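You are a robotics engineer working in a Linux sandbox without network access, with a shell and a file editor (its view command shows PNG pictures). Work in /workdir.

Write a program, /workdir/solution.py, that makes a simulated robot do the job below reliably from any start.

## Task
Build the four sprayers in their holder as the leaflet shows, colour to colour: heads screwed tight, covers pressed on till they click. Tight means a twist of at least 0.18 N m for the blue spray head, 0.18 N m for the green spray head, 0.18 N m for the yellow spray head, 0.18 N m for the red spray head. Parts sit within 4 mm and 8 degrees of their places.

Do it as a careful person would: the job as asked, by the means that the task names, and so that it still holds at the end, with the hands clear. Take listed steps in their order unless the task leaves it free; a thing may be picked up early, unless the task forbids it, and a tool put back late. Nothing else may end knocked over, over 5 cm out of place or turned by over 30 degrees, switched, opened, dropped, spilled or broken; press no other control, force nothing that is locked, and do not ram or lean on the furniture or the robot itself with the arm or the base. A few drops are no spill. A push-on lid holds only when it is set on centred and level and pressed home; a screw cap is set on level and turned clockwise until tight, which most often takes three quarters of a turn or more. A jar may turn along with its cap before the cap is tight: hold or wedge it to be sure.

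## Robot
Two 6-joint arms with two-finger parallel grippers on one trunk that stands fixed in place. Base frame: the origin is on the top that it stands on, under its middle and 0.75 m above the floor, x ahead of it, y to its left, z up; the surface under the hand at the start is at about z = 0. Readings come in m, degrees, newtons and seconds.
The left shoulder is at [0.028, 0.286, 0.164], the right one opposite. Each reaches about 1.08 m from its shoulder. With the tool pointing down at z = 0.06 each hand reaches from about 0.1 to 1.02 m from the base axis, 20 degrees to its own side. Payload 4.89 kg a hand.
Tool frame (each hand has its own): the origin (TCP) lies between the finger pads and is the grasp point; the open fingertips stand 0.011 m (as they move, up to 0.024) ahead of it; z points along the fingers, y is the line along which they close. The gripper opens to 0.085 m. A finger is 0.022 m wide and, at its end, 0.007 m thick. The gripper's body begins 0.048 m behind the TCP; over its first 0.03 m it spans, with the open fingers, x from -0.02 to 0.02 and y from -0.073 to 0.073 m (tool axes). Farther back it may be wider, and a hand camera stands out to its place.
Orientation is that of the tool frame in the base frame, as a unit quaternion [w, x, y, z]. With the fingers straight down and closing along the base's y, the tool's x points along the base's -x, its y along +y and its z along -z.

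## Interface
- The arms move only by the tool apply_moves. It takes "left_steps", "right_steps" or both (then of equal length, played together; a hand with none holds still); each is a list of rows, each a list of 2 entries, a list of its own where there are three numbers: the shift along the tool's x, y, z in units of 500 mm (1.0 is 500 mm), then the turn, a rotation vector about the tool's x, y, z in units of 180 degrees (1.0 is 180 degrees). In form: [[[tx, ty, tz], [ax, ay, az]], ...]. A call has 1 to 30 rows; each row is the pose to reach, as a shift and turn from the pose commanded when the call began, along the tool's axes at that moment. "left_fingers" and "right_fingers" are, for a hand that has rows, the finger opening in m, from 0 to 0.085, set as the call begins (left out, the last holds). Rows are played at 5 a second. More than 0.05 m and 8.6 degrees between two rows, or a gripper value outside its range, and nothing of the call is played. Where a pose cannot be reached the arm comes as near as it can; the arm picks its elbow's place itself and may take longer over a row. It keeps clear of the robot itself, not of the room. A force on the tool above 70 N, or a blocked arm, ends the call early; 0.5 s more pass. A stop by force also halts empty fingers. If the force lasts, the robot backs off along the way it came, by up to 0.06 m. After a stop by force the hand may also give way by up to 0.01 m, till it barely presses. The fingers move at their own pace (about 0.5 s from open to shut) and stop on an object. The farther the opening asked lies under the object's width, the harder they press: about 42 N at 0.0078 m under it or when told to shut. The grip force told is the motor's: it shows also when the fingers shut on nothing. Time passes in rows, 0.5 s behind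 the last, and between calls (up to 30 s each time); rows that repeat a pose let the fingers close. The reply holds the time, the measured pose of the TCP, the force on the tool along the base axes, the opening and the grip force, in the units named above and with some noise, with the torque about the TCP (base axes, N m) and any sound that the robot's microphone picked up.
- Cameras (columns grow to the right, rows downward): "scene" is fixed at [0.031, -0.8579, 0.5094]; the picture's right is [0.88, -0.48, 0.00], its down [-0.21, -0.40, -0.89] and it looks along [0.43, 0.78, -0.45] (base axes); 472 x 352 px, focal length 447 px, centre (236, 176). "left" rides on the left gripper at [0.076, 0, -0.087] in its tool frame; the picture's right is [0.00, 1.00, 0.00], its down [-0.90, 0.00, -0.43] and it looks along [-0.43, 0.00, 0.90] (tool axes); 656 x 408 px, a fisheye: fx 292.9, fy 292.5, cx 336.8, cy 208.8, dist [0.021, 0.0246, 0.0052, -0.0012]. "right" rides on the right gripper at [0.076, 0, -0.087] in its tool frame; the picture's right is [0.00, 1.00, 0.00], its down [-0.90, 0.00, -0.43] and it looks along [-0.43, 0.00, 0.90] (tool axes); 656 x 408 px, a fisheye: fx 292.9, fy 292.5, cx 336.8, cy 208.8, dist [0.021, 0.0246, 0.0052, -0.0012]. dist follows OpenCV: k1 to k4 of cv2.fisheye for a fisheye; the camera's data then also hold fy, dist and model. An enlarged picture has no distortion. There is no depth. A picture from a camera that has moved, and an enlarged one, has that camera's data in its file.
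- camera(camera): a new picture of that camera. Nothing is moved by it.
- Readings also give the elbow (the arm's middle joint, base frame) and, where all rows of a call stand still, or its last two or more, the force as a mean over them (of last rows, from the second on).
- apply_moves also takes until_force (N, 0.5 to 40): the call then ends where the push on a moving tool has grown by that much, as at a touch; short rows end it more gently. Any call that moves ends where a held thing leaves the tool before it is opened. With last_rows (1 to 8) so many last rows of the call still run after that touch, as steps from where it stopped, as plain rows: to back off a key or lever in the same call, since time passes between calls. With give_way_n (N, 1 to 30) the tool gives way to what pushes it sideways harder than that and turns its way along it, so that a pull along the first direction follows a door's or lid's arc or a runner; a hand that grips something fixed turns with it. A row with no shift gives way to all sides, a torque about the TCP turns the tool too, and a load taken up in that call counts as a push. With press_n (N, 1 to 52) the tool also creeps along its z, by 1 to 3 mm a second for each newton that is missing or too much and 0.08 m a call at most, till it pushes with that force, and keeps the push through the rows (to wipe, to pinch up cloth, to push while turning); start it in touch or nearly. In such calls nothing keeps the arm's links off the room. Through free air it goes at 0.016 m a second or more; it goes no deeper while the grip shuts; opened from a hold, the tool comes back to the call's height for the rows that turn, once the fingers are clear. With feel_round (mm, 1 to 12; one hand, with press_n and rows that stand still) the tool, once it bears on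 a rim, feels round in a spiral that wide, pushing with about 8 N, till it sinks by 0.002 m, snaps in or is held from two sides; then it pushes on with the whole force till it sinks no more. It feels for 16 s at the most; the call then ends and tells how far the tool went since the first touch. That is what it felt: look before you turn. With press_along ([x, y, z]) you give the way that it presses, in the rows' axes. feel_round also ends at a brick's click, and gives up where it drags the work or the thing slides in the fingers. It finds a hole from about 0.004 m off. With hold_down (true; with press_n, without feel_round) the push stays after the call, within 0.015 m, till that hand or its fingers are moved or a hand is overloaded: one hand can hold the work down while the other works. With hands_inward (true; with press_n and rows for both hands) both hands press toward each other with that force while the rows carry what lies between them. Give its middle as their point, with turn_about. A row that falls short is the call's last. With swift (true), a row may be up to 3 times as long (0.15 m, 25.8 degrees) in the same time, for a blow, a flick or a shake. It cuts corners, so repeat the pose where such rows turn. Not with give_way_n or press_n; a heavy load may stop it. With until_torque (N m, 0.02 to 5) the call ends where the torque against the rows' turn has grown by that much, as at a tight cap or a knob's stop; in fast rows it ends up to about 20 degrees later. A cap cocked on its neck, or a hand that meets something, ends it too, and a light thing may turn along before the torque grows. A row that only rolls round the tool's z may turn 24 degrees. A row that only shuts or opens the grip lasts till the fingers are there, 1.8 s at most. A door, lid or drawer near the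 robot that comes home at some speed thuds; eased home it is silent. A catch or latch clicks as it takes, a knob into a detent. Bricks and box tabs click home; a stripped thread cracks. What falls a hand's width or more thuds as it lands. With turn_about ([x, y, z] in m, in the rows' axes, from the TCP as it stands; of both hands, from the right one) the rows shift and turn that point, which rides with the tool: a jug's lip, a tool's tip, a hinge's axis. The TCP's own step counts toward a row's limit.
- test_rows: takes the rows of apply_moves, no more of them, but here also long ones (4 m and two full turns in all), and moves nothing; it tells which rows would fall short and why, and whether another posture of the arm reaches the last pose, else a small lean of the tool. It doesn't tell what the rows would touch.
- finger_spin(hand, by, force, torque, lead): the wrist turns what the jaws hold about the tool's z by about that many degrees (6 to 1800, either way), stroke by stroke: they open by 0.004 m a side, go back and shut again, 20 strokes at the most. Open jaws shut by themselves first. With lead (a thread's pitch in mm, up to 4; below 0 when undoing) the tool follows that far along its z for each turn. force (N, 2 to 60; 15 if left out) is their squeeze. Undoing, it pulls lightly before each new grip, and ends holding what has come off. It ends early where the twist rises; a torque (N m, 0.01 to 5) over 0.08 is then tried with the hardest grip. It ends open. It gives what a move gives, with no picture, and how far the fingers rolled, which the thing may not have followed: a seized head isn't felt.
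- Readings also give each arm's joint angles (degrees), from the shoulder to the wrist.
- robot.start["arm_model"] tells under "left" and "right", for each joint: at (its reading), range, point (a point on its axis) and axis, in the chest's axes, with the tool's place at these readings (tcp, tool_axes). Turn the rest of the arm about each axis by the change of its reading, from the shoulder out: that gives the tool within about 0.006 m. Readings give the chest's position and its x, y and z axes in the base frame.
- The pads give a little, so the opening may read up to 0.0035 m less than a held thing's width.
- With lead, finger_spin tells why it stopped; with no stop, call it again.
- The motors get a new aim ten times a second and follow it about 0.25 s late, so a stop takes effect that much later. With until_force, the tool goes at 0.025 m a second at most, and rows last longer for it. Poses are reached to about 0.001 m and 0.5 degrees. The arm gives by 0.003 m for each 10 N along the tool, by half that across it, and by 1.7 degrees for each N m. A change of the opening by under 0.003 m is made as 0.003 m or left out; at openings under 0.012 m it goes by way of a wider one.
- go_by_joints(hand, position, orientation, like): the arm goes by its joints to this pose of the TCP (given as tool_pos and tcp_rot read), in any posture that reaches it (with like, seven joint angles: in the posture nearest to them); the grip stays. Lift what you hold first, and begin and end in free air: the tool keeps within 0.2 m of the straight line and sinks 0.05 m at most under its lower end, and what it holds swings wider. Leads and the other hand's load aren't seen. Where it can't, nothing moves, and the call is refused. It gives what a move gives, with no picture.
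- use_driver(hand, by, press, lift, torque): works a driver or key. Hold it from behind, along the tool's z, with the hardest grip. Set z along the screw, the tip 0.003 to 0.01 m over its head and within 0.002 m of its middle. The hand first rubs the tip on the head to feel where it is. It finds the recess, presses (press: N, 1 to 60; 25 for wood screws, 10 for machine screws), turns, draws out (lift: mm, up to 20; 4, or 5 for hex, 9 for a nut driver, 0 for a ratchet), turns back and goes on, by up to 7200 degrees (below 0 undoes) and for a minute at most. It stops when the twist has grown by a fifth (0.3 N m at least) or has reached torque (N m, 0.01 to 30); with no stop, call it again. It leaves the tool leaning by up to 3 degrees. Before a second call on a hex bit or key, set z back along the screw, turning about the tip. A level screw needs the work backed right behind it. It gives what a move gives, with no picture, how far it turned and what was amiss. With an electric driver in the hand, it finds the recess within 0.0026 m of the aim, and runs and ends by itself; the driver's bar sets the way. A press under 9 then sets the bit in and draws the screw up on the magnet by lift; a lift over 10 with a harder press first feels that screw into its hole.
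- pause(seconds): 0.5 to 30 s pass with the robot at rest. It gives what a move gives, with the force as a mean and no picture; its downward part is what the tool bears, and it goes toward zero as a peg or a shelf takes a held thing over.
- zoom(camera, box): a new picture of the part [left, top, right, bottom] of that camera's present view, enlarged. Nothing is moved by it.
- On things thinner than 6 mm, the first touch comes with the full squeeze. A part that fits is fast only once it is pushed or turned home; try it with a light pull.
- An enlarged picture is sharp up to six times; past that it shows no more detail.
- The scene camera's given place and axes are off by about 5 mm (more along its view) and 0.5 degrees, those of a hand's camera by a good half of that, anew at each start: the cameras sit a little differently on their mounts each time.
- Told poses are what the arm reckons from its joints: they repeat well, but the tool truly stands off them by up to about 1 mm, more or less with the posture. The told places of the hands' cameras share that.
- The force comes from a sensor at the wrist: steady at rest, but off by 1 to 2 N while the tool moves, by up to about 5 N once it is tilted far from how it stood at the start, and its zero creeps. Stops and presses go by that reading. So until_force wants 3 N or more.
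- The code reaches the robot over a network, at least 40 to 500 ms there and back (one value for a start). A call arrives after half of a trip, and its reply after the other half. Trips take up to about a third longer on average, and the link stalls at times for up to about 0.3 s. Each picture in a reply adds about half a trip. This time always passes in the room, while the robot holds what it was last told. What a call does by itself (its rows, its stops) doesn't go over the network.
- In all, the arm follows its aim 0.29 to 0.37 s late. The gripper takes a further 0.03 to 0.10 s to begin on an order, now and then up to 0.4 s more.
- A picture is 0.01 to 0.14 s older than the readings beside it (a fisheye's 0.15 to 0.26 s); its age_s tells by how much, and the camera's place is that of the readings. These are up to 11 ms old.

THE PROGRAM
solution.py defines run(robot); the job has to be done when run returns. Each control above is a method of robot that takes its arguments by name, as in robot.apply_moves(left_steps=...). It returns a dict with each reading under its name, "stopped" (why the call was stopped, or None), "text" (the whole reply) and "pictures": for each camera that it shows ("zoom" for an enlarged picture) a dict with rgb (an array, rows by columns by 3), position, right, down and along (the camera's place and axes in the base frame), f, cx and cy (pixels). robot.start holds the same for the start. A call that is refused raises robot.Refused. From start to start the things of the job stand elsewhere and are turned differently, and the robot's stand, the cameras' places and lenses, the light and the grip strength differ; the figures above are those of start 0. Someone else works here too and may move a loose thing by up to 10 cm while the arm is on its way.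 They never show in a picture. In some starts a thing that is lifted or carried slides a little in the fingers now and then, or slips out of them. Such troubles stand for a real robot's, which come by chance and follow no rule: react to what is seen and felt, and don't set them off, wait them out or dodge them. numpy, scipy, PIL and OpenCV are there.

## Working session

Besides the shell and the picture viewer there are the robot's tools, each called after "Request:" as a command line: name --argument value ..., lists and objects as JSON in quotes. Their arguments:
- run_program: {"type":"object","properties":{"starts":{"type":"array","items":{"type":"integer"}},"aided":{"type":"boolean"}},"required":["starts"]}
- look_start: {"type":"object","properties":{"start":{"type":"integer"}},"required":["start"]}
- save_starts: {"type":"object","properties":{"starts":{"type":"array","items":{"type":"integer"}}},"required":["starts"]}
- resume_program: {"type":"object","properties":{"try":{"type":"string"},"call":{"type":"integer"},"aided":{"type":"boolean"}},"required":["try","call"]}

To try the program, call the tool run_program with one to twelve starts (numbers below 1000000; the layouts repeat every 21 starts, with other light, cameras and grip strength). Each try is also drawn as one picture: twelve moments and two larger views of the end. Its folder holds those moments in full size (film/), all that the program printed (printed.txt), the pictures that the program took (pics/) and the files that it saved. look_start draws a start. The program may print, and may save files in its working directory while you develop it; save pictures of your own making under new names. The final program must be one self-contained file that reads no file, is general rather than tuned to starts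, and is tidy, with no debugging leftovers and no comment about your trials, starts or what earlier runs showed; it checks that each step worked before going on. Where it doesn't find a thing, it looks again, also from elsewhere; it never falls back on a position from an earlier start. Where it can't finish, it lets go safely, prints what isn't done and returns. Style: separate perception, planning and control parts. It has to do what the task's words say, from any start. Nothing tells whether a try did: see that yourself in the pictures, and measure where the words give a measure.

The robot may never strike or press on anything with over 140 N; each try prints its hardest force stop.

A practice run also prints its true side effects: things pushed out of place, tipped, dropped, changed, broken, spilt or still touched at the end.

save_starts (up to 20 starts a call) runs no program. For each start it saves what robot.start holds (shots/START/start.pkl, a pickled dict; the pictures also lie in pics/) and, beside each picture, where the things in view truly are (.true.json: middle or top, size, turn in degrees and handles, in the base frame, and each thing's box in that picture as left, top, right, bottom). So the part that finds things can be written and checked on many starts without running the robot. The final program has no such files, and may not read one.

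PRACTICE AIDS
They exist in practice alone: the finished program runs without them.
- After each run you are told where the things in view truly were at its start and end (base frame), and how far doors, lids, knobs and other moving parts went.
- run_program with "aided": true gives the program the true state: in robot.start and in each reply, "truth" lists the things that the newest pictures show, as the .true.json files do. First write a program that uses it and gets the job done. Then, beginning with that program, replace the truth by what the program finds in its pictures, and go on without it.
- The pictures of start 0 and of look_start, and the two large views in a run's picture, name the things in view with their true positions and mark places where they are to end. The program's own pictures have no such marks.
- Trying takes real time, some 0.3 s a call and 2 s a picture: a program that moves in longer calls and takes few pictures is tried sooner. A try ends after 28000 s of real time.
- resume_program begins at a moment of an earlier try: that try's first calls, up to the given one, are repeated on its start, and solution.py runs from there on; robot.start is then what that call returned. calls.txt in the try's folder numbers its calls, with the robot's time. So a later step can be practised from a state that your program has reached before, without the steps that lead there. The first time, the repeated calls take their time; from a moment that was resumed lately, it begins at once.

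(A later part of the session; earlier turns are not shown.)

```bash
cd /workdir; cat src/g2_transfer.py
```

```text
Grip = namedtuple("Grip", "tool width cost")   # tool: the TCP's pose in the part's axes
Pick = namedtuple("Pick", "cost opening")
Transfer = namedtuple("Transfer", "cost linkage part grip opening goal release")

LEAST_GAP = 1.2 * MM
LIFT = 0.065


@lru_cache(maxsize=None)
def grips(kind):
    """All the ways in which the hand fits round a part."""
    found = []
    for pinch in kind.pinches:
        width = pinch.width * MM
        upright = shift(*np.multiply(pinch.point, MM)) @ pointing_down(0, 0, 0, np.degrees(np.arctan2(-pinch.axis[0], pinch.axis[1])))
        for spin, tilt, (rank, depth) in itertools.product(range(0, 360, 180 if kind.period else 15), range(-170, 181, 10),
                                                           enumerate(pinch.depths)):
            tool = upright @ turn(Z, spin) @ turn(Y, tilt) @ shift(z=depth * MM - fingertip(width))
            found.append(Grip(tool, width, pinch.cost + 0.7 * rank + abs(tilt) / 18))
    part = Obstacles(boxes_of(kind.shape, np.eye(4)))
    return [grip for grip in found if part.gap(carry_spheres(grip.tool, hand_with(grip.width + 3 * MM))[None])[0] > -0.3 * MM]


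def tightness(gap):
    return np.inf if gap < LEAST_GAP else 4 * max(1 - gap / 0.01, 0) ** 1.5


def run_of(pose, way):
    return np.array([shift(*way * share) @ pose for share in (0, 0.1, 0.25, 0.45, 0.7, 1)])


def way_out(part, pose):
    """The way from a grip at a pose up to where the fingertips are clear of the part."""
    across = pose[:3, 1]
    up = unit(Z - across * across[2])
    spheres = carry_spheres(pose, hand_with(0.0))
    depth = (carry(part.pose, part.kind.shape.corners) @ up).max() - (spheres[:, :3] @ up - spheres[:, 3]).min()
    return up * (depth + 0.012)


def clearing_height(world, part):
    """How high a part's underside has to be lifted to be well clear of what it stands in or lies among."""
    tops = [carry(thing.pose, solid.hull.corners)[:, 2].max() for thing in world.known if thing is not part
            for solid, box in zip(thing.kind.shape.solids, boxes_of(thing.kind.shape, thing.pose))
            if thing.kind is not LEAFLET and Obstacles([box]).gap(carry_spheres(part.pose, skin(part.kind))[None])[0] < 0.01]
    return max([0.015, part.corners[:, 2].min(), *tops]) + TRAVEL_GAP


def widest_opening(space, pose, way, width):
    """The best opening with which the empty hand comes to a grip or leaves it."""
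    choices = [Pick(np.inf, 0.085)]
    for cost, room_ in ((0, 0.02), (0.7, 0.013), (2, 0.007)):
        opening = min(width + room_, 0.085)
        if cost < min(choices).cost:
            choices.append(Pick(cost + tightness(space.along(run_of(pose, way), hand_with(opening), -FAR)), opening))
    return min(choices)


def pick_cost(space, part, grip):
    """What it costs to take a part with a grip, and with which opening."""
    pose, hand = part.pose @ grip.tool, hand_with(grip.width)
    if underside(pose, hand) < 1.5 * MM:
        return Pick(np.inf, 0.085)
    coming = widest_opening(space, pose, way_out(part, pose), grip.width)
    if np.isinf(coming.cost):
        return coming
    leaving = 0.3 * tightness(space.along(run_of(pose, LIFT * Z), hand, -FAR))
    return Pick(coming.cost + leaving + space.crowding(pose), coming.opening)


def place_cost(space, pose, width, rise):
    """What it costs to set a part down with the tool at a pose, and how wide the fingers then open."""
    hand = hand_with(width)
    if underside(pose, hand) < 1.5 * MM:
        return Pick(np.inf, 0.085)
    coming = 0.3 * tightness(space.along(run_of(pose, rise * Z), hand, -FAR))
    if np.isinf(coming):
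        return Pick(np.inf, 0.085)
    leaving = widest_opening(space, pose, LIFT * Z, width)
    return Pick(coming + leaving.cost + space.crowding(pose), leaving.opening)


def winding_room(linkage, joints):
    """How far the wrist can still roll clockwise, as seen from above."""
    return linkage.HIGH[5] - 4 - joints[..., 5] * linkage.mirror[1]


def plan_transfer(world, linkages, part, goals, fitting, without=(), useful=lambda goal: True):
    """The cheapest way to bring a part to one of some goals that is useful, with one grip, or None."""
    kind, goals, best = part.kind, np.array(goals), None
    worthwhile = lru_cache(maxsize=None)(lambda index: useful(goals[index]))
    usable = [grip for grip in grips(kind) if slant_of(part.pose @ grip.tool) < 62 and abs((part.pose @ grip.tool)[2, 1]) < 0.5]
    if fitting and kind in (HEAD, COVER):
        usable = [grip for grip in usable if grip.width < 0.03]   # held by its ends, it is not held squarely enough
    if not usable or not len(goals):
        return None
    tools = np.array([grip.tool for grip in usable])
    for linkage in linkages:
        space = Workspace(world, linkages, linkage, (part, *without))
        starts, ends = part.pose @ tools, goals @ tools[:, None]
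        first, last = linkage.solve(starts)[:, None], linkage.solve(ends)
        costs = (np.array([grip.cost for grip in usable]) + space.effort(starts, np.inf))[:, None] + space.effort(ends)
        costs += np.abs(first[..., 5] - last[..., 5]) / 250
        costs[slant_of(ends) > (kind.slant if fitting else 60) + 2] = np.nan
        if fitting and kind is HEAD:
            costs += np.where(winding_room(linkage, last) < 60, 4, 0)
        picks, places = {}, {}
        for k, goal in zip(*np.unravel_index(np.argsort(costs, None), costs.shape)):
            limit = best.cost if best else np.inf
            if not costs[k, goal] < limit:
                break
            if k not in picks:
                picks[k] = pick_cost(space, part, usable[k])
            if costs[k, goal] + picks[k].cost >= limit:
                continue
            key = (ends[k, goal].round(3) + 0.0).tobytes(), usable[k].width
            if key not in places:
                places[key] = place_cost(space, ends[k, goal], usable[k].width, kind.rise if fitting else LIFT)
            total = costs[k, goal] + picks[k].cost + places[key].cost
            if total < limit and worthwhile(goal):
                best = Transfer(total, linkage, part, usable[k], picks[k].opening, goals[goal], places[key].opening)
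    return best


def probes(kind, tool, rings):
    """Offsets from a seat at which to try a part, likeliest first: it is less sure along the fingers' flats than across."""
    grid = [(i + j / 2, j * np.sqrt(0.75)) for i, j in itertools.product(range(-2 * rings, 2 * rings + 1), repeat=2)]
    grid = sorted(grid, key=lambda point: np.hypot(point[0], 1.4 * point[1]))[:3 * rings * (rings + 1) + 1]
    across = unit(tool[:3, 1] * [1, 1, 0])
    return kind.play * np.array(grid) @ [np.cross(across, Z), across]


def way_in(kind, seat, offset):
    """A part's poses on its way down to a seat and a little beyond, close together where it may touch."""
    heights = [kind.entry + 0.01]
    while heights[-1] > -8 * MM:
        near = min(abs(heights[-1] - level) for level in (kind.entry, kind.bears)) < 6 * MM
        heights.append(heights[-1] - (1.5 if near else 4.5) * MM)
    # A tube that hangs askew is guided by the neck once its tip is in, so the hand comes back to the middle.
    shares = np.minimum(np.divide(heights, kind.entry - 0.02), 1) if kind is TUBE else np.ones(len(heights))
    return [shift(*offset * share + height * Z) @ seat for height, share in zip(heights, shares)]


def plan_release(world, linkages, linkage, part, grip):
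    """The way to lay a part that is in the hand on a free spot, or None."""
    space = Workspace(world, linkages, linkage, (part,))
    for goals in layouts(part.kind, free_spots(world, part)):
        ends = np.array(goals).reshape(-1, 4, 4) @ grip.tool
        costs = space.effort(ends)
        for k in np.argsort(costs)[:np.isfinite(costs).sum()]:
            place = place_cost(space, ends[k], grip.width, LIFT)
            if place.cost < 3:
                return Transfer(place.cost, linkage, part, grip, place.opening, goals[k], place.opening)
    return None


def twins(kind, pose):
    """The poses in which a kind looks as it does at the given one."""
    return [pose @ turn(Z, angle) for angle in np.arange(0, 360, kind.period or 15)]


def free_spots(world, part, count=8):
    """Places on the table, best first, that leave room round a part for the hand."""
    grid = np.stack(np.meshgrid(np.arange(0.14, 0.62, 0.02), np.arange(-0.5, 0.5, 0.02)), -1).reshape(-1, 2)
    reach = part.kind.shape.radius if part.kind is not BOTTLE else 0.04
    columns = balls(np.c_[grid, 0.01 + 0 * grid[:, 0]], np.c_[grid, 0.13 + 0 * grid[:, 0]], 4, reach + 0.015)
    gaps = Obstacles(scenery(world, (part,))).gap(columns)
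    scores = np.where(gaps > 0, gaps - 0.06 * np.linalg.norm(grid - [0.3, 0], axis=1), -np.inf)
    spots = []
    while len(spots) < count and np.isfinite(scores.max()):
        spots.append(grid[scores.argmax()])
        scores[np.linalg.norm(grid - spots[-1], axis=1) < 0.1] = -np.inf
    return spots


def layouts(kind, spots):
    """For each way in which a kind can be laid down, upright first, its poses on some spots."""
    return [[shift(*spot) @ resting(kind.shape, down, yaw) for spot in spots for yaw in range(0, 360, 30)]
            for down in kind.rests[kind is TUBE:3]]


def plan_detour(world, linkages, part, seats, without=()):
    """The way to lay a part on a free spot from which it can be fitted, or at least be stood up; or None."""
    rests = layouts(part.kind, free_spots(world, part))
    upright = [] if part.kind is TUBE else rests[0]

    def leads_on(pose):
        trial = Thing(part.kind, part.colour, pose)
        return any(plan_transfer(world, linkages, trial, goals, goals is seats, (part, *without))
                   for goals in ((seats, upright) if pose[2, 2] < 0.9 else (seats,)))

    return next(filter(None, (plan_transfer(world, linkages, part, goals, False, without, leads_on) for goals in rests)), None)


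def plan_clearing(world, linkages, part, seats):
    """The way to move aside a loose neighbour that keeps the hand from a part, or None."""
    def distance(other):
        return np.linalg.norm(other.centre - part.centre)

    near = sorted((other for other in world.loose if other is not part and distance(other) < 0.16), key=distance)
    for gone in [[other] for other in near] + [near] * (len(near) > 1):
        if plan_transfer(world, linkages, part, seats, True, gone) or plan_detour(world, linkages, part, seats, gone):
            for other in gone:
                spots = [spot for spot in free_spots(world, other, 12) if np.linalg.norm(spot - part.centre[:2]) > 0.18]
                for goals in layouts(other.kind, spots):
                    if transfer := plan_transfer(world, linkages, other, goals, False):
                        return transfer
    return None


def plan_vantage(world, linkages, point, eyes):
    """An arm and a posture that give a good view of a point, away from some earlier camera places."""
    poses = np.array([pointing_down(*point[:2], 0.34, yaw) @ shift(back, side) for yaw in range(0, 360, 30)
                      for back in (-0.1, 0.03, 0.14) for side in (-0.15, 0, 0.15)])
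    cameras = poses[:, :3] @ [0.076, 0, -0.087, 1]
    costs = np.abs(np.linalg.norm((cameras - point)[:, :2], axis=1) - 0.12) * 10
    for eye in eyes:
        costs[np.linalg.norm(cameras - eye, axis=1) < 0.14] += 10
    best = np.inf, None, None
    for linkage in linkages:
        joints = linkage.solve(poses)
        valid = np.isfinite(joints[:, 0])
        if valid.any():
            gaps = Workspace(world, linkages, linkage).gaps(joints[valid], hand_with(0.085))
            total = np.where(gaps > TRAVEL_GAP, costs[valid] + linkage.strain(joints[valid]) + np.abs(joints[valid, 5]) / 300
                             + np.linalg.norm(point - linkage.column[-1, :3]), np.inf)
            if total.min() < best[0]:
                best = total.min(), linkage, joints[valid][total.argmin()]
    return best[1:]
```

```bash
cd /workdir; cat src/h_control.py src/i_cell.py
```

```text
# ======================================================================
# Control
# ======================================================================

class Trouble(Exception):
    """A step did not go as planned."""


class Mishap(Trouble):
    """Trouble that came by chance and says nothing against the plan."""


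class Shortfall(Trouble):
    """An arm has stopped short of its aim without having met anything."""


class Link:
    """The robot, with its latest readings."""

    def __init__(self, robot):
        self.robot, self.readings = robot, dict(robot.start)
        self.sounds = ""

    def call(self, control, **arguments):
        try:
            reply = getattr(self.robot, control)(**arguments)
        except self.robot.Refused as refusal:
            raise Trouble(f"{control} was refused: {refusal}") from None
        self.readings.update(reply)
        self.sounds += str(reply.get("heard", ""))
        return reply


class Arm:
    """Moves one arm through given tool poses and takes pictures with its camera."""

    CAMERA = shift(0.076, 0, -0.087) @ turn(Y, -25.5) @ turn(Z, 90)
    FOCAL, MIDDLE, SIZE = 293, np.array([336, 208]), np.array([656, 408])

    def __init__(self, link, side):
        self.link, self.side = link, side
        self.linkage, self.lens = Linkage(side, link.readings), Lens()
        self.load = None   # the part in the fingers
        self.grip = None   # how it is held
        self.way_back = None   # the transfer that puts it back where it was
        self.aim = self.pose   # the pose last commanded; the measured one scatters round it

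    def reading(self, name):
        return np.array(self.link.readings[f"{self.side}_{name}"], float)

    @property
    def pose(self):
        pose = shift(*self.reading("tool_pos"))
        pose[:3, :3] = Rotation.from_quat(np.roll(self.reading("tcp_rot"), -1)).as_matrix()
        return pose

    @property
    def joints(self):
        return np.delete(self.reading("joint angles"), 2)

    @property
    def opening(self):
        return float(np.clip(self.reading("gripper_width"), 0, 0.085))

    @property
    def hand(self):
        if self.load is None:
            return hand_with(self.opening)
        return hand_with(self.opening, self.load.kind, inverse(self.grip.tool))

    def pinches(self, width):
        """Whether the fingers press on something of about this width."""
        return self.reading("grasp_force") > 10 and -5.5 * MM < self.opening - width < 3.5 * MM

    @property
    def spheres(self):
        return self.linkage.all_spheres(self.joints, round(self.opening, 3))

    def play(self, poses, fingers=None, **options):
        """Goes through the poses, one a row, and tells why the robot stopped early, or None."""
        poses = list(poses)
        while poses:
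            steps = []
            while poses and len(steps) < 30 and separation(self.aim, poses[0])[1] < 170:
                end = squared(poses.pop(0))
                steps.append(inverse(self.aim) @ end)
            arguments = {f"{self.side}_steps": [[(s[:3, 3] / 0.5).tolist(), (rotation_vector(s) / 180).tolist()] for s in steps]}
            if fingers is not None:
                arguments[f"{self.side}_fingers"] = float(fingers)
            stopped = self.link.call("apply_moves", **arguments, **options)["stopped"]
            self.aim = self.pose if stopped else end
            self._follow_load()
            if stopped:
                return stopped
        return None

    def _follow_load(self):
        part = self.load
        if part is None:
            return
        part.pose = self.aim @ inverse(self.grip.tool)
        if not self.pinches(self.grip.width):
            self.grip = self.grip._replace(width=self.opening)
            if self.opening < 4 * MM:
                self.load = None
                part.forget()
            raise Mishap(f"the {part} has slipped")

    def move(self, poses, fingers=None):
        """Goes through the poses in free air."""
        stopped = self.play(poses, fingers)
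        distance, angle = separation(self.pose, poses[-1])
        self.aim = between(self.aim, self.pose, 0.3 if distance < 3 * MM and angle < 1.5 else 1)
        if stopped:
            raise Trouble(f"the {self.side} arm was stopped: {stopped}")
        if distance > 0.012 or angle > 4:
            raise Shortfall(f"the {self.side} arm fell short")

    def line(self, target):
        self.move(straight(self.aim, target, 0.035))

    def hop(self, target):
        """Goes to a pose nearby: first up, then across, then down."""
        height = max(self.aim[2, 3], target[2, 3])
        corners = [self.aim, *(shift(z=height - pose[2, 3]) @ pose for pose in (self.aim, target)), target]
        self.move([pose for a, b in zip(corners, corners[1:]) for pose in straight(a, b, 0.035)])

    def feel(self, poses, force=4):
        """Goes slowly down through the poses. True if something was touched on the way."""
        touched = bool(self.play(poses, until_force=force))
        if touched:
            nearest = min(poses, key=lambda pose: separation(pose, self.pose)[0])
            self.aim = shift(z=self.pose[2, 3] - nearest[2, 3]) @ nearest
            self._follow_load()
        return touched

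    def feel_to(self, target, force=4, step=4.5 * MM):
        return self.feel(straight(self.aim, target, step), force)

    def set_fingers(self, opening):
        self.play([self.aim], opening)
        for _ in range(3):
            if abs(self.opening - opening) > 3 * MM and (opening > self.opening or self.reading("grasp_force") < 20):
                self.play([self.aim] * 2, opening)

    def pixels(self, points):
        """Roughly where points show in the camera's picture."""
        local = carry(inverse(self.pose @ self.CAMERA), np.reshape(points, (-1, 3)))
        return self.MIDDLE + self.FOCAL * np.arctan2(np.hypot(*local.T[:2]), local[:, 2])[:, None] * unit(local[:, :2])

    def zoom_box(self, points, field):
        """The box of the camera's picture that shows some points and at least a field of view."""
        pixels = np.clip(self.pixels(points), 0, self.SIZE)
        width = np.clip(np.ptp(pixels, axis=0).max() + 30, self.FOCAL * np.radians(field), 380)
        half = width / 2 * self.SIZE / self.SIZE[0]
        middle = np.clip((pixels.min(0) + pixels.max(0)) / 2, half + 1, self.SIZE - half - 1)
        return [*(middle - half).tolist(), *(middle + half).tolist()]


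class Cell:
    """Both arms at their table: moves them clear of everything, and keeps the world up to date."""

    # Where the right hand looks from for a view of the whole table: x, y, heading and lean.
    SURVEY = ((0.44, -0.08, 90, 0), (0.45, -0.32, 0, 0), (0.38, -0.24, -90, -8), (0.36, -0.27, -155, -12))

    def __init__(self, robot):
        self.link = Link(robot)
        self.arms = [Arm(self.link, side) for side in ("right", "left")]
        self.linkages = [arm.linkage for arm in self.arms]
        feet = [Box(shift(*linkage.column[0, :2], 0.02), np.array([0.078, 0.078, 0.02]), 0.078) for linkage in self.linkages]
        self.world = World(feet + boxes_round([(*robot.start["pictures"]["scene"]["position"], 0.12)]))
        left = self.arms[1].spheres
        self.world.wall = max(self.world.wall, (left[:, 1] + left[:, 3]).max())
        self.unseen = [block((0.2, 2), (-0.33, 0.33), (0, 0.16))]

    def arm_of(self, linkage):
        return self.arms[self.linkages.index(linkage)]

    def other(self, arm):
        return self.arms[arm is self.arms[0]]

    def space(self, arm, without=(), alone=False):
        """Where an arm can be; alone, as if the other one were out of its way."""
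        other = self.other(arm)
        boxes = boxes_round([*other.linkage.column, *([] if alone else other.spheres)], ARM_PAD)
        return Space(arm.linkage, scenery(self.world, (arm.load, *without)) + self.unseen + boxes)

    def make_room(self, arm, postures):
        """Takes the other arm out of the way of an arm that is to pass through some postures."""
        other = self.other(arm)
        postures = [arm.joints, *(joints for joints in postures if np.isfinite(joints[0]))]
        swept = np.concatenate([arm.linkage.all_spheres(np.linspace(a, b, int(np.abs(a - b).max() / 12) + 2), 0.085)[:, ::2]
                                for a, b in zip(postures, postures[1:] + postures[-1:])]).reshape(-1, 4)
        now = sphere_gap(other.spheres, swept)
        if now > 0.07:
            return
        space = self.space(other)
        rests = space.rests(other.hand, np.clip(other.joints[5], -90, 90))
        gaps = np.array([sphere_gap(other.linkage.all_spheres(rest, 0.085), swept) for rest in rests])
        costs = np.abs(rests - other.joints).max(1) / 1500 - np.minimum(gaps, 0.16)
        for k in np.argsort(costs)[:6]:
            if gaps[k] > now + 0.01 and (route := space.route(other.joints, rests[k], other.hand)):
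                return other.move(tool_path(other.linkage, route))

    def travel(self, arm, pose, fingers=None, then=()):
        """Takes the tool to a pose through free air; then lists poses that it will go to afterwards."""
        joints = arm.linkage.solve(pose)
        if not np.isfinite(joints[0]):
            raise Trouble(f"the {arm.side} arm cannot reach that far")
        self.make_room(arm, arm.linkage.solve([pose, *then]))
        hand = arm.hand if fingers is None else np.concatenate([arm.hand, hand_with(fingers)])
        space = self.space(arm)
        route = space.gaps(joints[None], hand)[0] > -2 * MM and space.route(arm.joints, joints, hand, low=bool(arm.load))
        if not route:
            raise Trouble(f"the {arm.side} arm finds no free way")
        arm.move(tool_path(arm.linkage, route), fingers)

    def visit(self, arm, pose):
        """Takes the empty hand to a place to look from, if it can get there. True if it did."""
        if self.space(arm, alone=True).along(pose[None], arm.hand) < 0.01:
            return False
        try:
            self.travel(arm, pose)
        except Trouble:
            return False
        return True

    def rise(self, arm, height, without=()):
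        """Draws the hand straight up until all of it and its load is above a height, or as far as there is room."""
        needed = height - underside(arm.aim, arm.hand)
        if needed > 2 * MM:
            with suppress(Shortfall):
                arm.line(self.space(arm, without).reach(arm.aim, needed * Z, hand_with(arm.opening)))

    def look(self, arm, points, field=40):
        picture = self.link.call("zoom", camera=arm.side, box=arm.zoom_box(points, field))["pictures"]["zoom"]
        return View(picture, arm.lens, np.concatenate([[*each.linkage.column, *each.spheres] for each in self.arms]))

    def sweep(self, arm, offset=np.eye(4)):
        """Views of an arm's half of the table."""
        sign, views = arm.linkage.mirror[1], []
        for x, y, yaw, lean in self.SURVEY:
            pose = pointing_down(x, y * sign, 0.42, yaw * sign) @ turn(Y, lean) @ offset
            if self.visit(arm, pose):
                views += [self.look(arm, carry(arm.pose, (0.02, side, 0.45)), 58) for side in (-0.27, 0.27)]
        return views

    def survey(self):
        """Finds the holder, learns the cameras from it, and finds everything else."""
        world, seen = self.world, []
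        for arm in self.arms:
            arm.line(shift(z=max(0.45 - arm.pose[2, 3], 0)) @ arm.pose)
        for arm in self.arms:
            views = self.sweep(arm)
            arm.lens.table = table_colour(views)
            for offset in shift(), shift(0.04, 0.04, 0.05), shift(-0.04, -0.04, -0.04):
                if world.holder.pose is None:
                    views += self.sweep(arm, offset) if offset[:3, 3].any() else []
                    world.holder.pose = spot_holder(views)
            if world.holder.pose is None:
                raise Trouble("the holder is nowhere to be seen")
            calibrate(arm.lens, views, world.holder)
            world.find_wall(views)
            middle = carry(world.holder.pose, (-0.05, 0, 0.23))
            for yaw in -90, 90:
                if self.visit(arm, pointing_down(*middle, yaw * arm.linkage.mirror[1]) @ shift(-0.04)):
                    views.append(self.look(arm, carry(world.holder.pose, (-0.05, -0.03, 0.04)), 66))
            if calibrate(arm.lens, views, world.holder) < 0.4:
                raise Trouble("the holder does not look as it should")
            seen += views
        world.find_leaflet(seen)
        world.detect(seen, world.missing)
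        self.unseen = []
        self.search_table(world.missing)

    def search(self, part):
        """Looks for a part that has gone missing: round where it last was, then over the whole table."""
        world, point, views = self.world, part.centre * [1, 1, 0], []
        for _ in range(4):
            linkage, joints = plan_vantage(world, self.linkages, point, [view.pose[:3, 3] for view in views])
            if linkage and self.visit(self.arm_of(linkage), linkage.pose(joints)):
                views.append(self.look(self.arm_of(linkage), point + 0.04 * Z, 62))
            if len(views) > 1:
                world.find_on_seat(part, views)
                world.review(views, point, 0.2)
                world.detect(views, world.missing)
            if part.pose is not None:
                return
        self.search_table([part], views)
        part.last_pose = None

    def search_table(self, things, views=()):
        """Looks over the whole table, from more than one place, until some things are found."""
        world, views = self.world, list(views)
        for offset, arm in itertools.product((shift(0.03, -0.05, 0.04), shift(-0.05, 0.05, -0.03)), self.arms):
            if any(thing.pose is None for thing in things):
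                views += self.sweep(arm, offset)
                world.review(views, world.holder.centre, 2)
                world.detect(views, world.missing)
```

```bash
cd /workdir; cat src/j_job.py
```

```text
# A stretch of the thread: where it ends, how far below the head the hand aims so as to press on it,
# the longest stroke, the turn for each row, and the twist that ends a stroke.
Stage = namedtuple("Stage", "end preload stroke step torque")


class Screwing:
    """Screws the head in an arm's hand tight, from where it rests on the thread.

    The hand goes gently where the collar meets the gasket. From there on it presses firmly, or the head
    would bind well before the thread ends.
    """

    WINDING = 809            # the length of the thread
    STAGES = (Stage(505, 2.5 * MM, 165, 8, 0.3), Stage(565, 2.5 * MM, 12, 3, 0.3),
              Stage(785, 7.5 * MM, 165, 6, 0.3), Stage(np.inf, 7.5 * MM, 24, 0.8, 0.2))
    HARD_PRELOAD = 11 * MM   # for a head that binds early
    LEAD = 3.5 * MM / 360    # how far the head sinks for each degree
    TIGHT = 0.4              # N m; well over what is asked, since the reading scatters

    def __init__(self, arm, opening):
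        self.arm, self.opening = arm, opening
        self.axis, self.top = shift(*arm.load.pose[:2, 3]), arm.pose[2, 3]
        self.idle, self.turned, self.preload = arm.reading("ft_torque")[2], 0.0, 0.0

    @property
    def twist(self):
        return self.arm.reading("ft_torque")[2] - self.idle

    def round_axis(self, angle, pose):
        return self.axis @ turn(Z, angle) @ inverse(self.axis) @ pose

    def at_height(self, height):
        return shift(z=height - self.arm.aim[2, 3]) @ self.arm.aim

    def press(self, preload):
        self.preload = preload
        target = self.at_height(self.arm.pose[2, 3] - preload)
        if separation(self.arm.aim, target)[0] > 3 * MM:
            self.arm.play(straight(self.arm.aim, target, 3 * MM))

    def ease(self):
        """Takes the push and the twist off the head."""
        unwound = self.round_axis(np.clip(2 * self.twist, 0, 2), self.at_height(self.top - min(self.LEAD * self.turned, HEAD.bears)))
        self.arm.play(straight(self.arm.aim, unwound, 3 * MM))

    def wind(self, angle, step, **options):
        """Turns clockwise. True if the twist ended that early."""
        before = self.at_height(self.arm.pose[2, 3] - self.preload)
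        angles = np.linspace(0, angle, int(np.ceil(angle / step - 1e-6)) + 1)[1:]
        stopped = self.arm.play([shift(z=-self.LEAD * a) @ self.round_axis(-a, before) for a in angles], **options)
        self.turned -= heading(self.arm.aim @ inverse(before))
        return bool(stopped)

    def regrip(self):
        """Lets go, winds the wrist back by half a turn above the head, and takes the head again."""
        self.ease()
        arm, head, low = self.arm, self.arm.load, self.arm.aim
        high, target = shift(z=0.036) @ low, self.round_axis(180, low)
        arm.load = None
        arm.set_fingers(self.opening)
        arm.move([high, *(self.round_axis(angle, high) for angle in np.linspace(0, 180, 24))])
        arm.feel_to(target)
        if separation(arm.pose, target)[0] > 3 * MM:
            raise Trouble(f"the fingers met something on their way to the {head}")
        arm.set_fingers(0)
        arm.load, arm.grip = head, arm.grip._replace(tool=inverse(head.pose) @ arm.aim)

    def holds(self):
        """Tries the head in small steps. True if it takes a tight head's twist."""
        self.press(max(self.preload, self.STAGES[-1].preload))
        for _ in range(5):
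            self.wind(0.6, 0.6)
            if self.twist > self.TIGHT:
                return True
        return False

    def run(self):
        binds = False
        for _ in range(50):
            stage = next(stage for stage in self.STAGES if self.turned < stage.end - 4)
            room = winding_room(self.arm.linkage, self.arm.joints)
            if room < min(stage.stroke, 25):
                self.regrip()
                continue
            self.press(self.HARD_PRELOAD if binds else stage.preload)
            if self.wind(min(room, stage.stroke, stage.end - self.turned), stage.step, until_torque=stage.torque) and self.holds():
                self.ease()
                if binds or self.turned > self.WINDING - 14:
                    return
                binds = True
        raise Trouble(f"the {self.arm.load} does not get tight")


class Builder:
    """Puts the sprayers together, step by step as the leaflet shows."""

    CLEAR_HEIGHT = 0.175   # above this, nothing that lies or stands about is in the way
    PATIENCE = 55          # how many times in all a part is taken or tried

    def __init__(self, cell):
        self.cell, self.world = cell, cell.world
        self.colours = list(COLOURS[::-1])   # the sprayers that can still be finished

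    def build(self):
        self.cell.survey()
        for _ in range(self.PATIENCE):
            kind = next((kind for kind in STEPS if self.pending(kind)), None)
            if kind is None:
                return
            try:
                self.advance(kind)
            except Trouble as trouble:
                print(f"Setback: {trouble}.")
                if not self.recover():
                    raise Trouble("a part cannot be laid down") from None

    def pending(self, kind):
        return [colour for colour in self.colours if not self.world.fitted(kind, colour)]

    def give_up(self, colours, reason):
        print(f"Leaving the {' and the '.join(colours)} sprayer: {reason}.")
        self.colours = [colour for colour in self.colours if colour not in colours]

    def seats(self, kind, colour):
        seat = self.world.seat(kind, colour)
        return twins(kind, seat @ turn(Z, Screwing.WINDING) if kind is HEAD else seat)

    def advance(self, kind):
        """Fits one more part of a kind, or else does something that makes that possible."""
        cell, world, linkages = self.cell, self.world, self.cell.linkages
        for part in world.missing:
            if part.last_pose is not None:
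                return cell.search(part)
        parts = [(part, colour) for colour in self.pending(kind) for part in world.parts
                 if part.kind is kind and not part.fitted and (kind is TUBE or part.colour == colour)]
        wanted = [(part, colour) for part, colour in parts if part.pose is not None]
        for part, colour in wanted:
            if transfer := plan_transfer(world, linkages, part, self.seats(kind, colour), True):
                return self.carry_out(transfer, colour)
        for part, colour in wanted:
            seats = self.seats(kind, colour)
            if transfer := plan_detour(world, linkages, part, seats) or plan_clearing(world, linkages, part, seats):
                return self.carry_out(transfer)
        if wanted and world.shunned:
            return world.shunned.clear()
        if wanted:
            return self.give_up(self.pending(kind), f"no hand can get at its {kind.name}")
        cell.search_table([part for part, _ in parts])
        if all(part.pose is None for part, _ in parts):
            self.give_up(self.pending(kind), f"its {kind.name} is nowhere to be seen")

    def carry_out(self, transfer, colour=None):
        """Takes a part and fits it onto the sprayer of a colour, or else lays it down."""
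        arm, place = self.cell.arm_of(transfer.linkage), transfer.part.pose
        try:
            self.pick(arm, transfer)
            place = transfer.goal
            self.mount(arm, transfer, colour) if colour else self.set_down(arm, transfer)
        except Trouble as trouble:
            if not isinstance(trouble, Mishap):
                self.world.shunned.append((arm.linkage, place @ transfer.grip.tool))
            raise

    def pick(self, arm, transfer):
        """Takes a part as planned, looking again on the way."""
        cell, part, grip = self.cell, transfer.part, transfer.grip
        pose, end = part.pose @ grip.tool, transfer.goal @ grip.tool
        above = shift(*way_out(part, pose)) @ pose
        afar = cell.space(arm, (part,), alone=True).reach(above, pose[:3, 3] - 0.16 * pose[:3, 2] - above[:3, 3],
                                                          hand_with(transfer.opening), 0.012)
        if afar[2, 3] > above[2, 3] + 0.04 and above[2, 3] < self.CLEAR_HEIGHT:
            cell.travel(arm, afar, transfer.opening, then=[pose, shift(z=0.08) @ end, end])
            self.check_on(arm, part, 58)
            pose = part.pose @ grip.tool
            arm.line(shift(*way_out(part, pose)) @ pose)
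        else:
            cell.travel(arm, above, transfer.opening, then=[pose, shift(z=0.08) @ end, end])
        self.check_on(arm, part, 50)
        pose, way = part.pose @ grip.tool, way_out(part, part.pose @ grip.tool)
        if cell.space(arm, (part,)).along(run_of(pose, way), hand_with(transfer.opening), -FAR) < -0.5 * MM:
            raise Mishap(f"the way to the {part} is no longer free")
        arm.line(shift(*way) @ pose)
        arm.feel_to(pose, 5)
        if separation(arm.pose, pose)[0] > 2.5 * MM:
            part.forget()
            raise Trouble(f"the fingers met something on their way to the {part}")
        arm.set_fingers(0)
        if not arm.pinches(grip.width):
            part.forget()
            arm.set_fingers(transfer.opening)
            raise Trouble(f"the fingers did not close on the {part} as they should")
        arm.load, arm.grip, arm.way_back = part, grip, transfer._replace(goal=part.pose, release=transfer.opening)
        cell.rise(arm, clearing_height(self.world, part))

    def check_on(self, arm, part, field):
        """Makes sure that a part and its neighbours still are where they were seen."""
        self.world.review([self.cell.look(arm, part.centre, field)], part.centre, 0.13)
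        if part.pose is None:
            raise Mishap(f"the {part} is no longer where it was")

    def look_at_load(self, arm):
        """Corrects how the part in the hand is held. False if it does not show as it should."""
        part, tool = arm.load, arm.pose
        part.pose = tool @ inverse(arm.grip.tool)
        pose = fit_in_hand(part, tool, self.cell.look(arm, part.corners, 34))
        if pose is not None:
            part.pose, arm.grip = pose, arm.grip._replace(tool=inverse(pose) @ tool)
        return pose is not None

    def let_go(self, arm, pose, opening):
        """Leaves the part in the hand at a pose, and draws the hand up."""
        part, arm.load = arm.load, None
        part.pose = pose
        arm.set_fingers(opening)
        self.cell.rise(arm, max(self.CLEAR_HEIGHT, part.corners[:, 2].max() + 0.035), without=(part,))

    def set_down(self, arm, transfer):
        """Lays the part in the hand on a free spot."""
        part = arm.load
        self.cell.travel(arm, shift(z=LIFT) @ transfer.goal @ arm.grip.tool)
        sure = self.look_at_load(arm)
        pose = transfer.goal @ arm.grip.tool
        if sure:
            arm.hop(shift(z=0.025) @ pose)
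            arm.feel_to(shift(z=6 * MM) @ pose, 3)
        if not sure or arm.pose[2, 3] - pose[2, 3] < 8 * MM:
            arm.feel_to(shift(z=-6 * MM) @ pose, 3, 2 * MM)
        sure &= abs(arm.pose[2, 3] - pose[2, 3]) < 5 * MM
        self.let_go(arm, transfer.goal, transfer.release)
        if not sure:
            part.forget()

    def aim(self, arm, goal, colour):
        """Looks at the part in the hand and at what it goes onto. Returns its seat as those pictures have it."""
        cell, part, kind = self.cell, arm.load, arm.load.kind
        above = shift(z=kind.rise) @ goal @ arm.grip.tool
        aside = shift(*-0.07 * unit(above[:3, 0] * [1, 1, 0]) + 0.02 * Z) @ above
        way = np.array([above, between(above, aside, 0.5), aside])
        if kind in (BOTTLE, TUBE) or cell.space(arm, alone=True).along(way, arm.hand) < 5 * MM:
            aside = above
        cell.travel(arm, aside, then=[goal @ arm.grip.tool])
        if not self.look_at_load(arm):
            raise Mishap(f"the {part} is not held as it was taken")
        if kind not in (HEAD, COVER):
            return goal
        base = self.world.fitted(TUBE if kind is HEAD else HEAD, colour)
        view = cell.look(arm, carry(base.pose, marked_point(base.kind)), 30)
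        if self.world.refit(base, [view], ON_SEAT, (4, 2, 1)) is False and kind is HEAD:
            base.forget()
            raise Trouble(f"the {base} is not in its place")
        if kind is COVER:
            return nearest_twin(COVER, self.world.seat(COVER, colour), goal)
        return shift(*base.pose[:2, 3] - goal[:2, 3]) @ goal

    def lower(self, arm, seat, rings):
        """Lowers the part in the hand onto its seat, trying round it where it catches. True if it got there."""
        part, kind = arm.load, arm.load.kind
        slack = 7 * MM if kind is COVER else min(np.interp(0.65, (0, 1), (kind.bears, kind.entry)), 0.025)
        for offset in probes(kind, arm.aim, rings):
            poses = [pose @ arm.grip.tool for pose in way_in(kind, seat, offset)]
            arm.hop(poses[0])
            if not arm.feel(poses[1:]):
                break
            if part.pose[2, 3] - seat[2, 3] < slack and (kind is not COVER or self.click(arm)):
                return True
        arm.line(shift(z=seat[2, 3] + kind.rise - part.pose[2, 3]) @ arm.aim)
        return False

    def click(self, arm):
        """Presses the cover in the hand down. True if it clicks."""
        for force in 26, 34:
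            arm.feel_to(shift(z=-0.025) @ arm.aim, force, MM)
            if "snap" in self.cell.link.sounds or "click" in self.cell.link.sounds:
                return True
        return False

    def mount(self, arm, transfer, colour):
        """Fits the part in the hand onto the sprayer of a colour, and checks that it is there."""
        part, kind = arm.load, arm.load.kind
        self.cell.link.sounds = ""
        for rings in 1, 2:
            seat = self.aim(arm, transfer.goal, colour)
            if self.lower(arm, seat, rings):
                break
        else:
            raise Trouble(f"the {part} does not go onto its seat")
        part.fitted, part.colour = True, colour
        if kind is HEAD:
            seat = self.screw(arm, seat, transfer.release)
        self.let_go(arm, seat, transfer.release)
        seen = self.world.refit(part, [self.cell.look(arm, part.corners)], ON_SEAT, (4, 2, 1))
        if not kind.bears:
            distance, part.pose = misfit(kind, part.pose, seat)[0], seat
            if seen is False or distance > 4 * MM:
                part.forget()
                raise Trouble(f"the {part} does not sit as it should")

    def screw(self, arm, start, opening):
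        """Screws the head in the hand tight and returns its pose. One that is on its thread is never lifted again."""
        head, screwing = arm.load, Screwing(arm, opening)
        try:
            screwing.run()
        except Trouble as trouble:
            self.give_up([head.colour], trouble)
            arm.load, head.fitted = head, False
        return start @ turn(Z, -screwing.turned)

    def recover(self):
        """Brings both hands, empty, up into free air. True if that worked."""
        cell = self.cell
        for arm in cell.arms:
            for attempt in range(4):
                try:
                    cell.rise(arm, self.CLEAR_HEIGHT + 0.03)
                    if arm.load:
                        release = attempt < 2 and plan_release(self.world, cell.linkages, arm.linkage, arm.load, arm.grip)
                        self.set_down(arm, release or arm.way_back)
                    break
                except Trouble as trouble:
                    print(f"While clearing the {arm.side} hand: {trouble}.")
        return not any(arm.load for arm in cell.arms)


def run(robot):
    builder = Builder(Cell(robot))
    try:
        builder.build()
    except Trouble as trouble:
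        print(f"Stopped: {trouble}.")
    builder.recover()
    undone = [f"{colour} {kind.name}" for kind in STEPS for colour in COLOURS if not builder.world.fitted(kind, colour)]
    print("Not fitted: " + ", ".join(undone) + "." if undone else "All four sprayers are built.")
```

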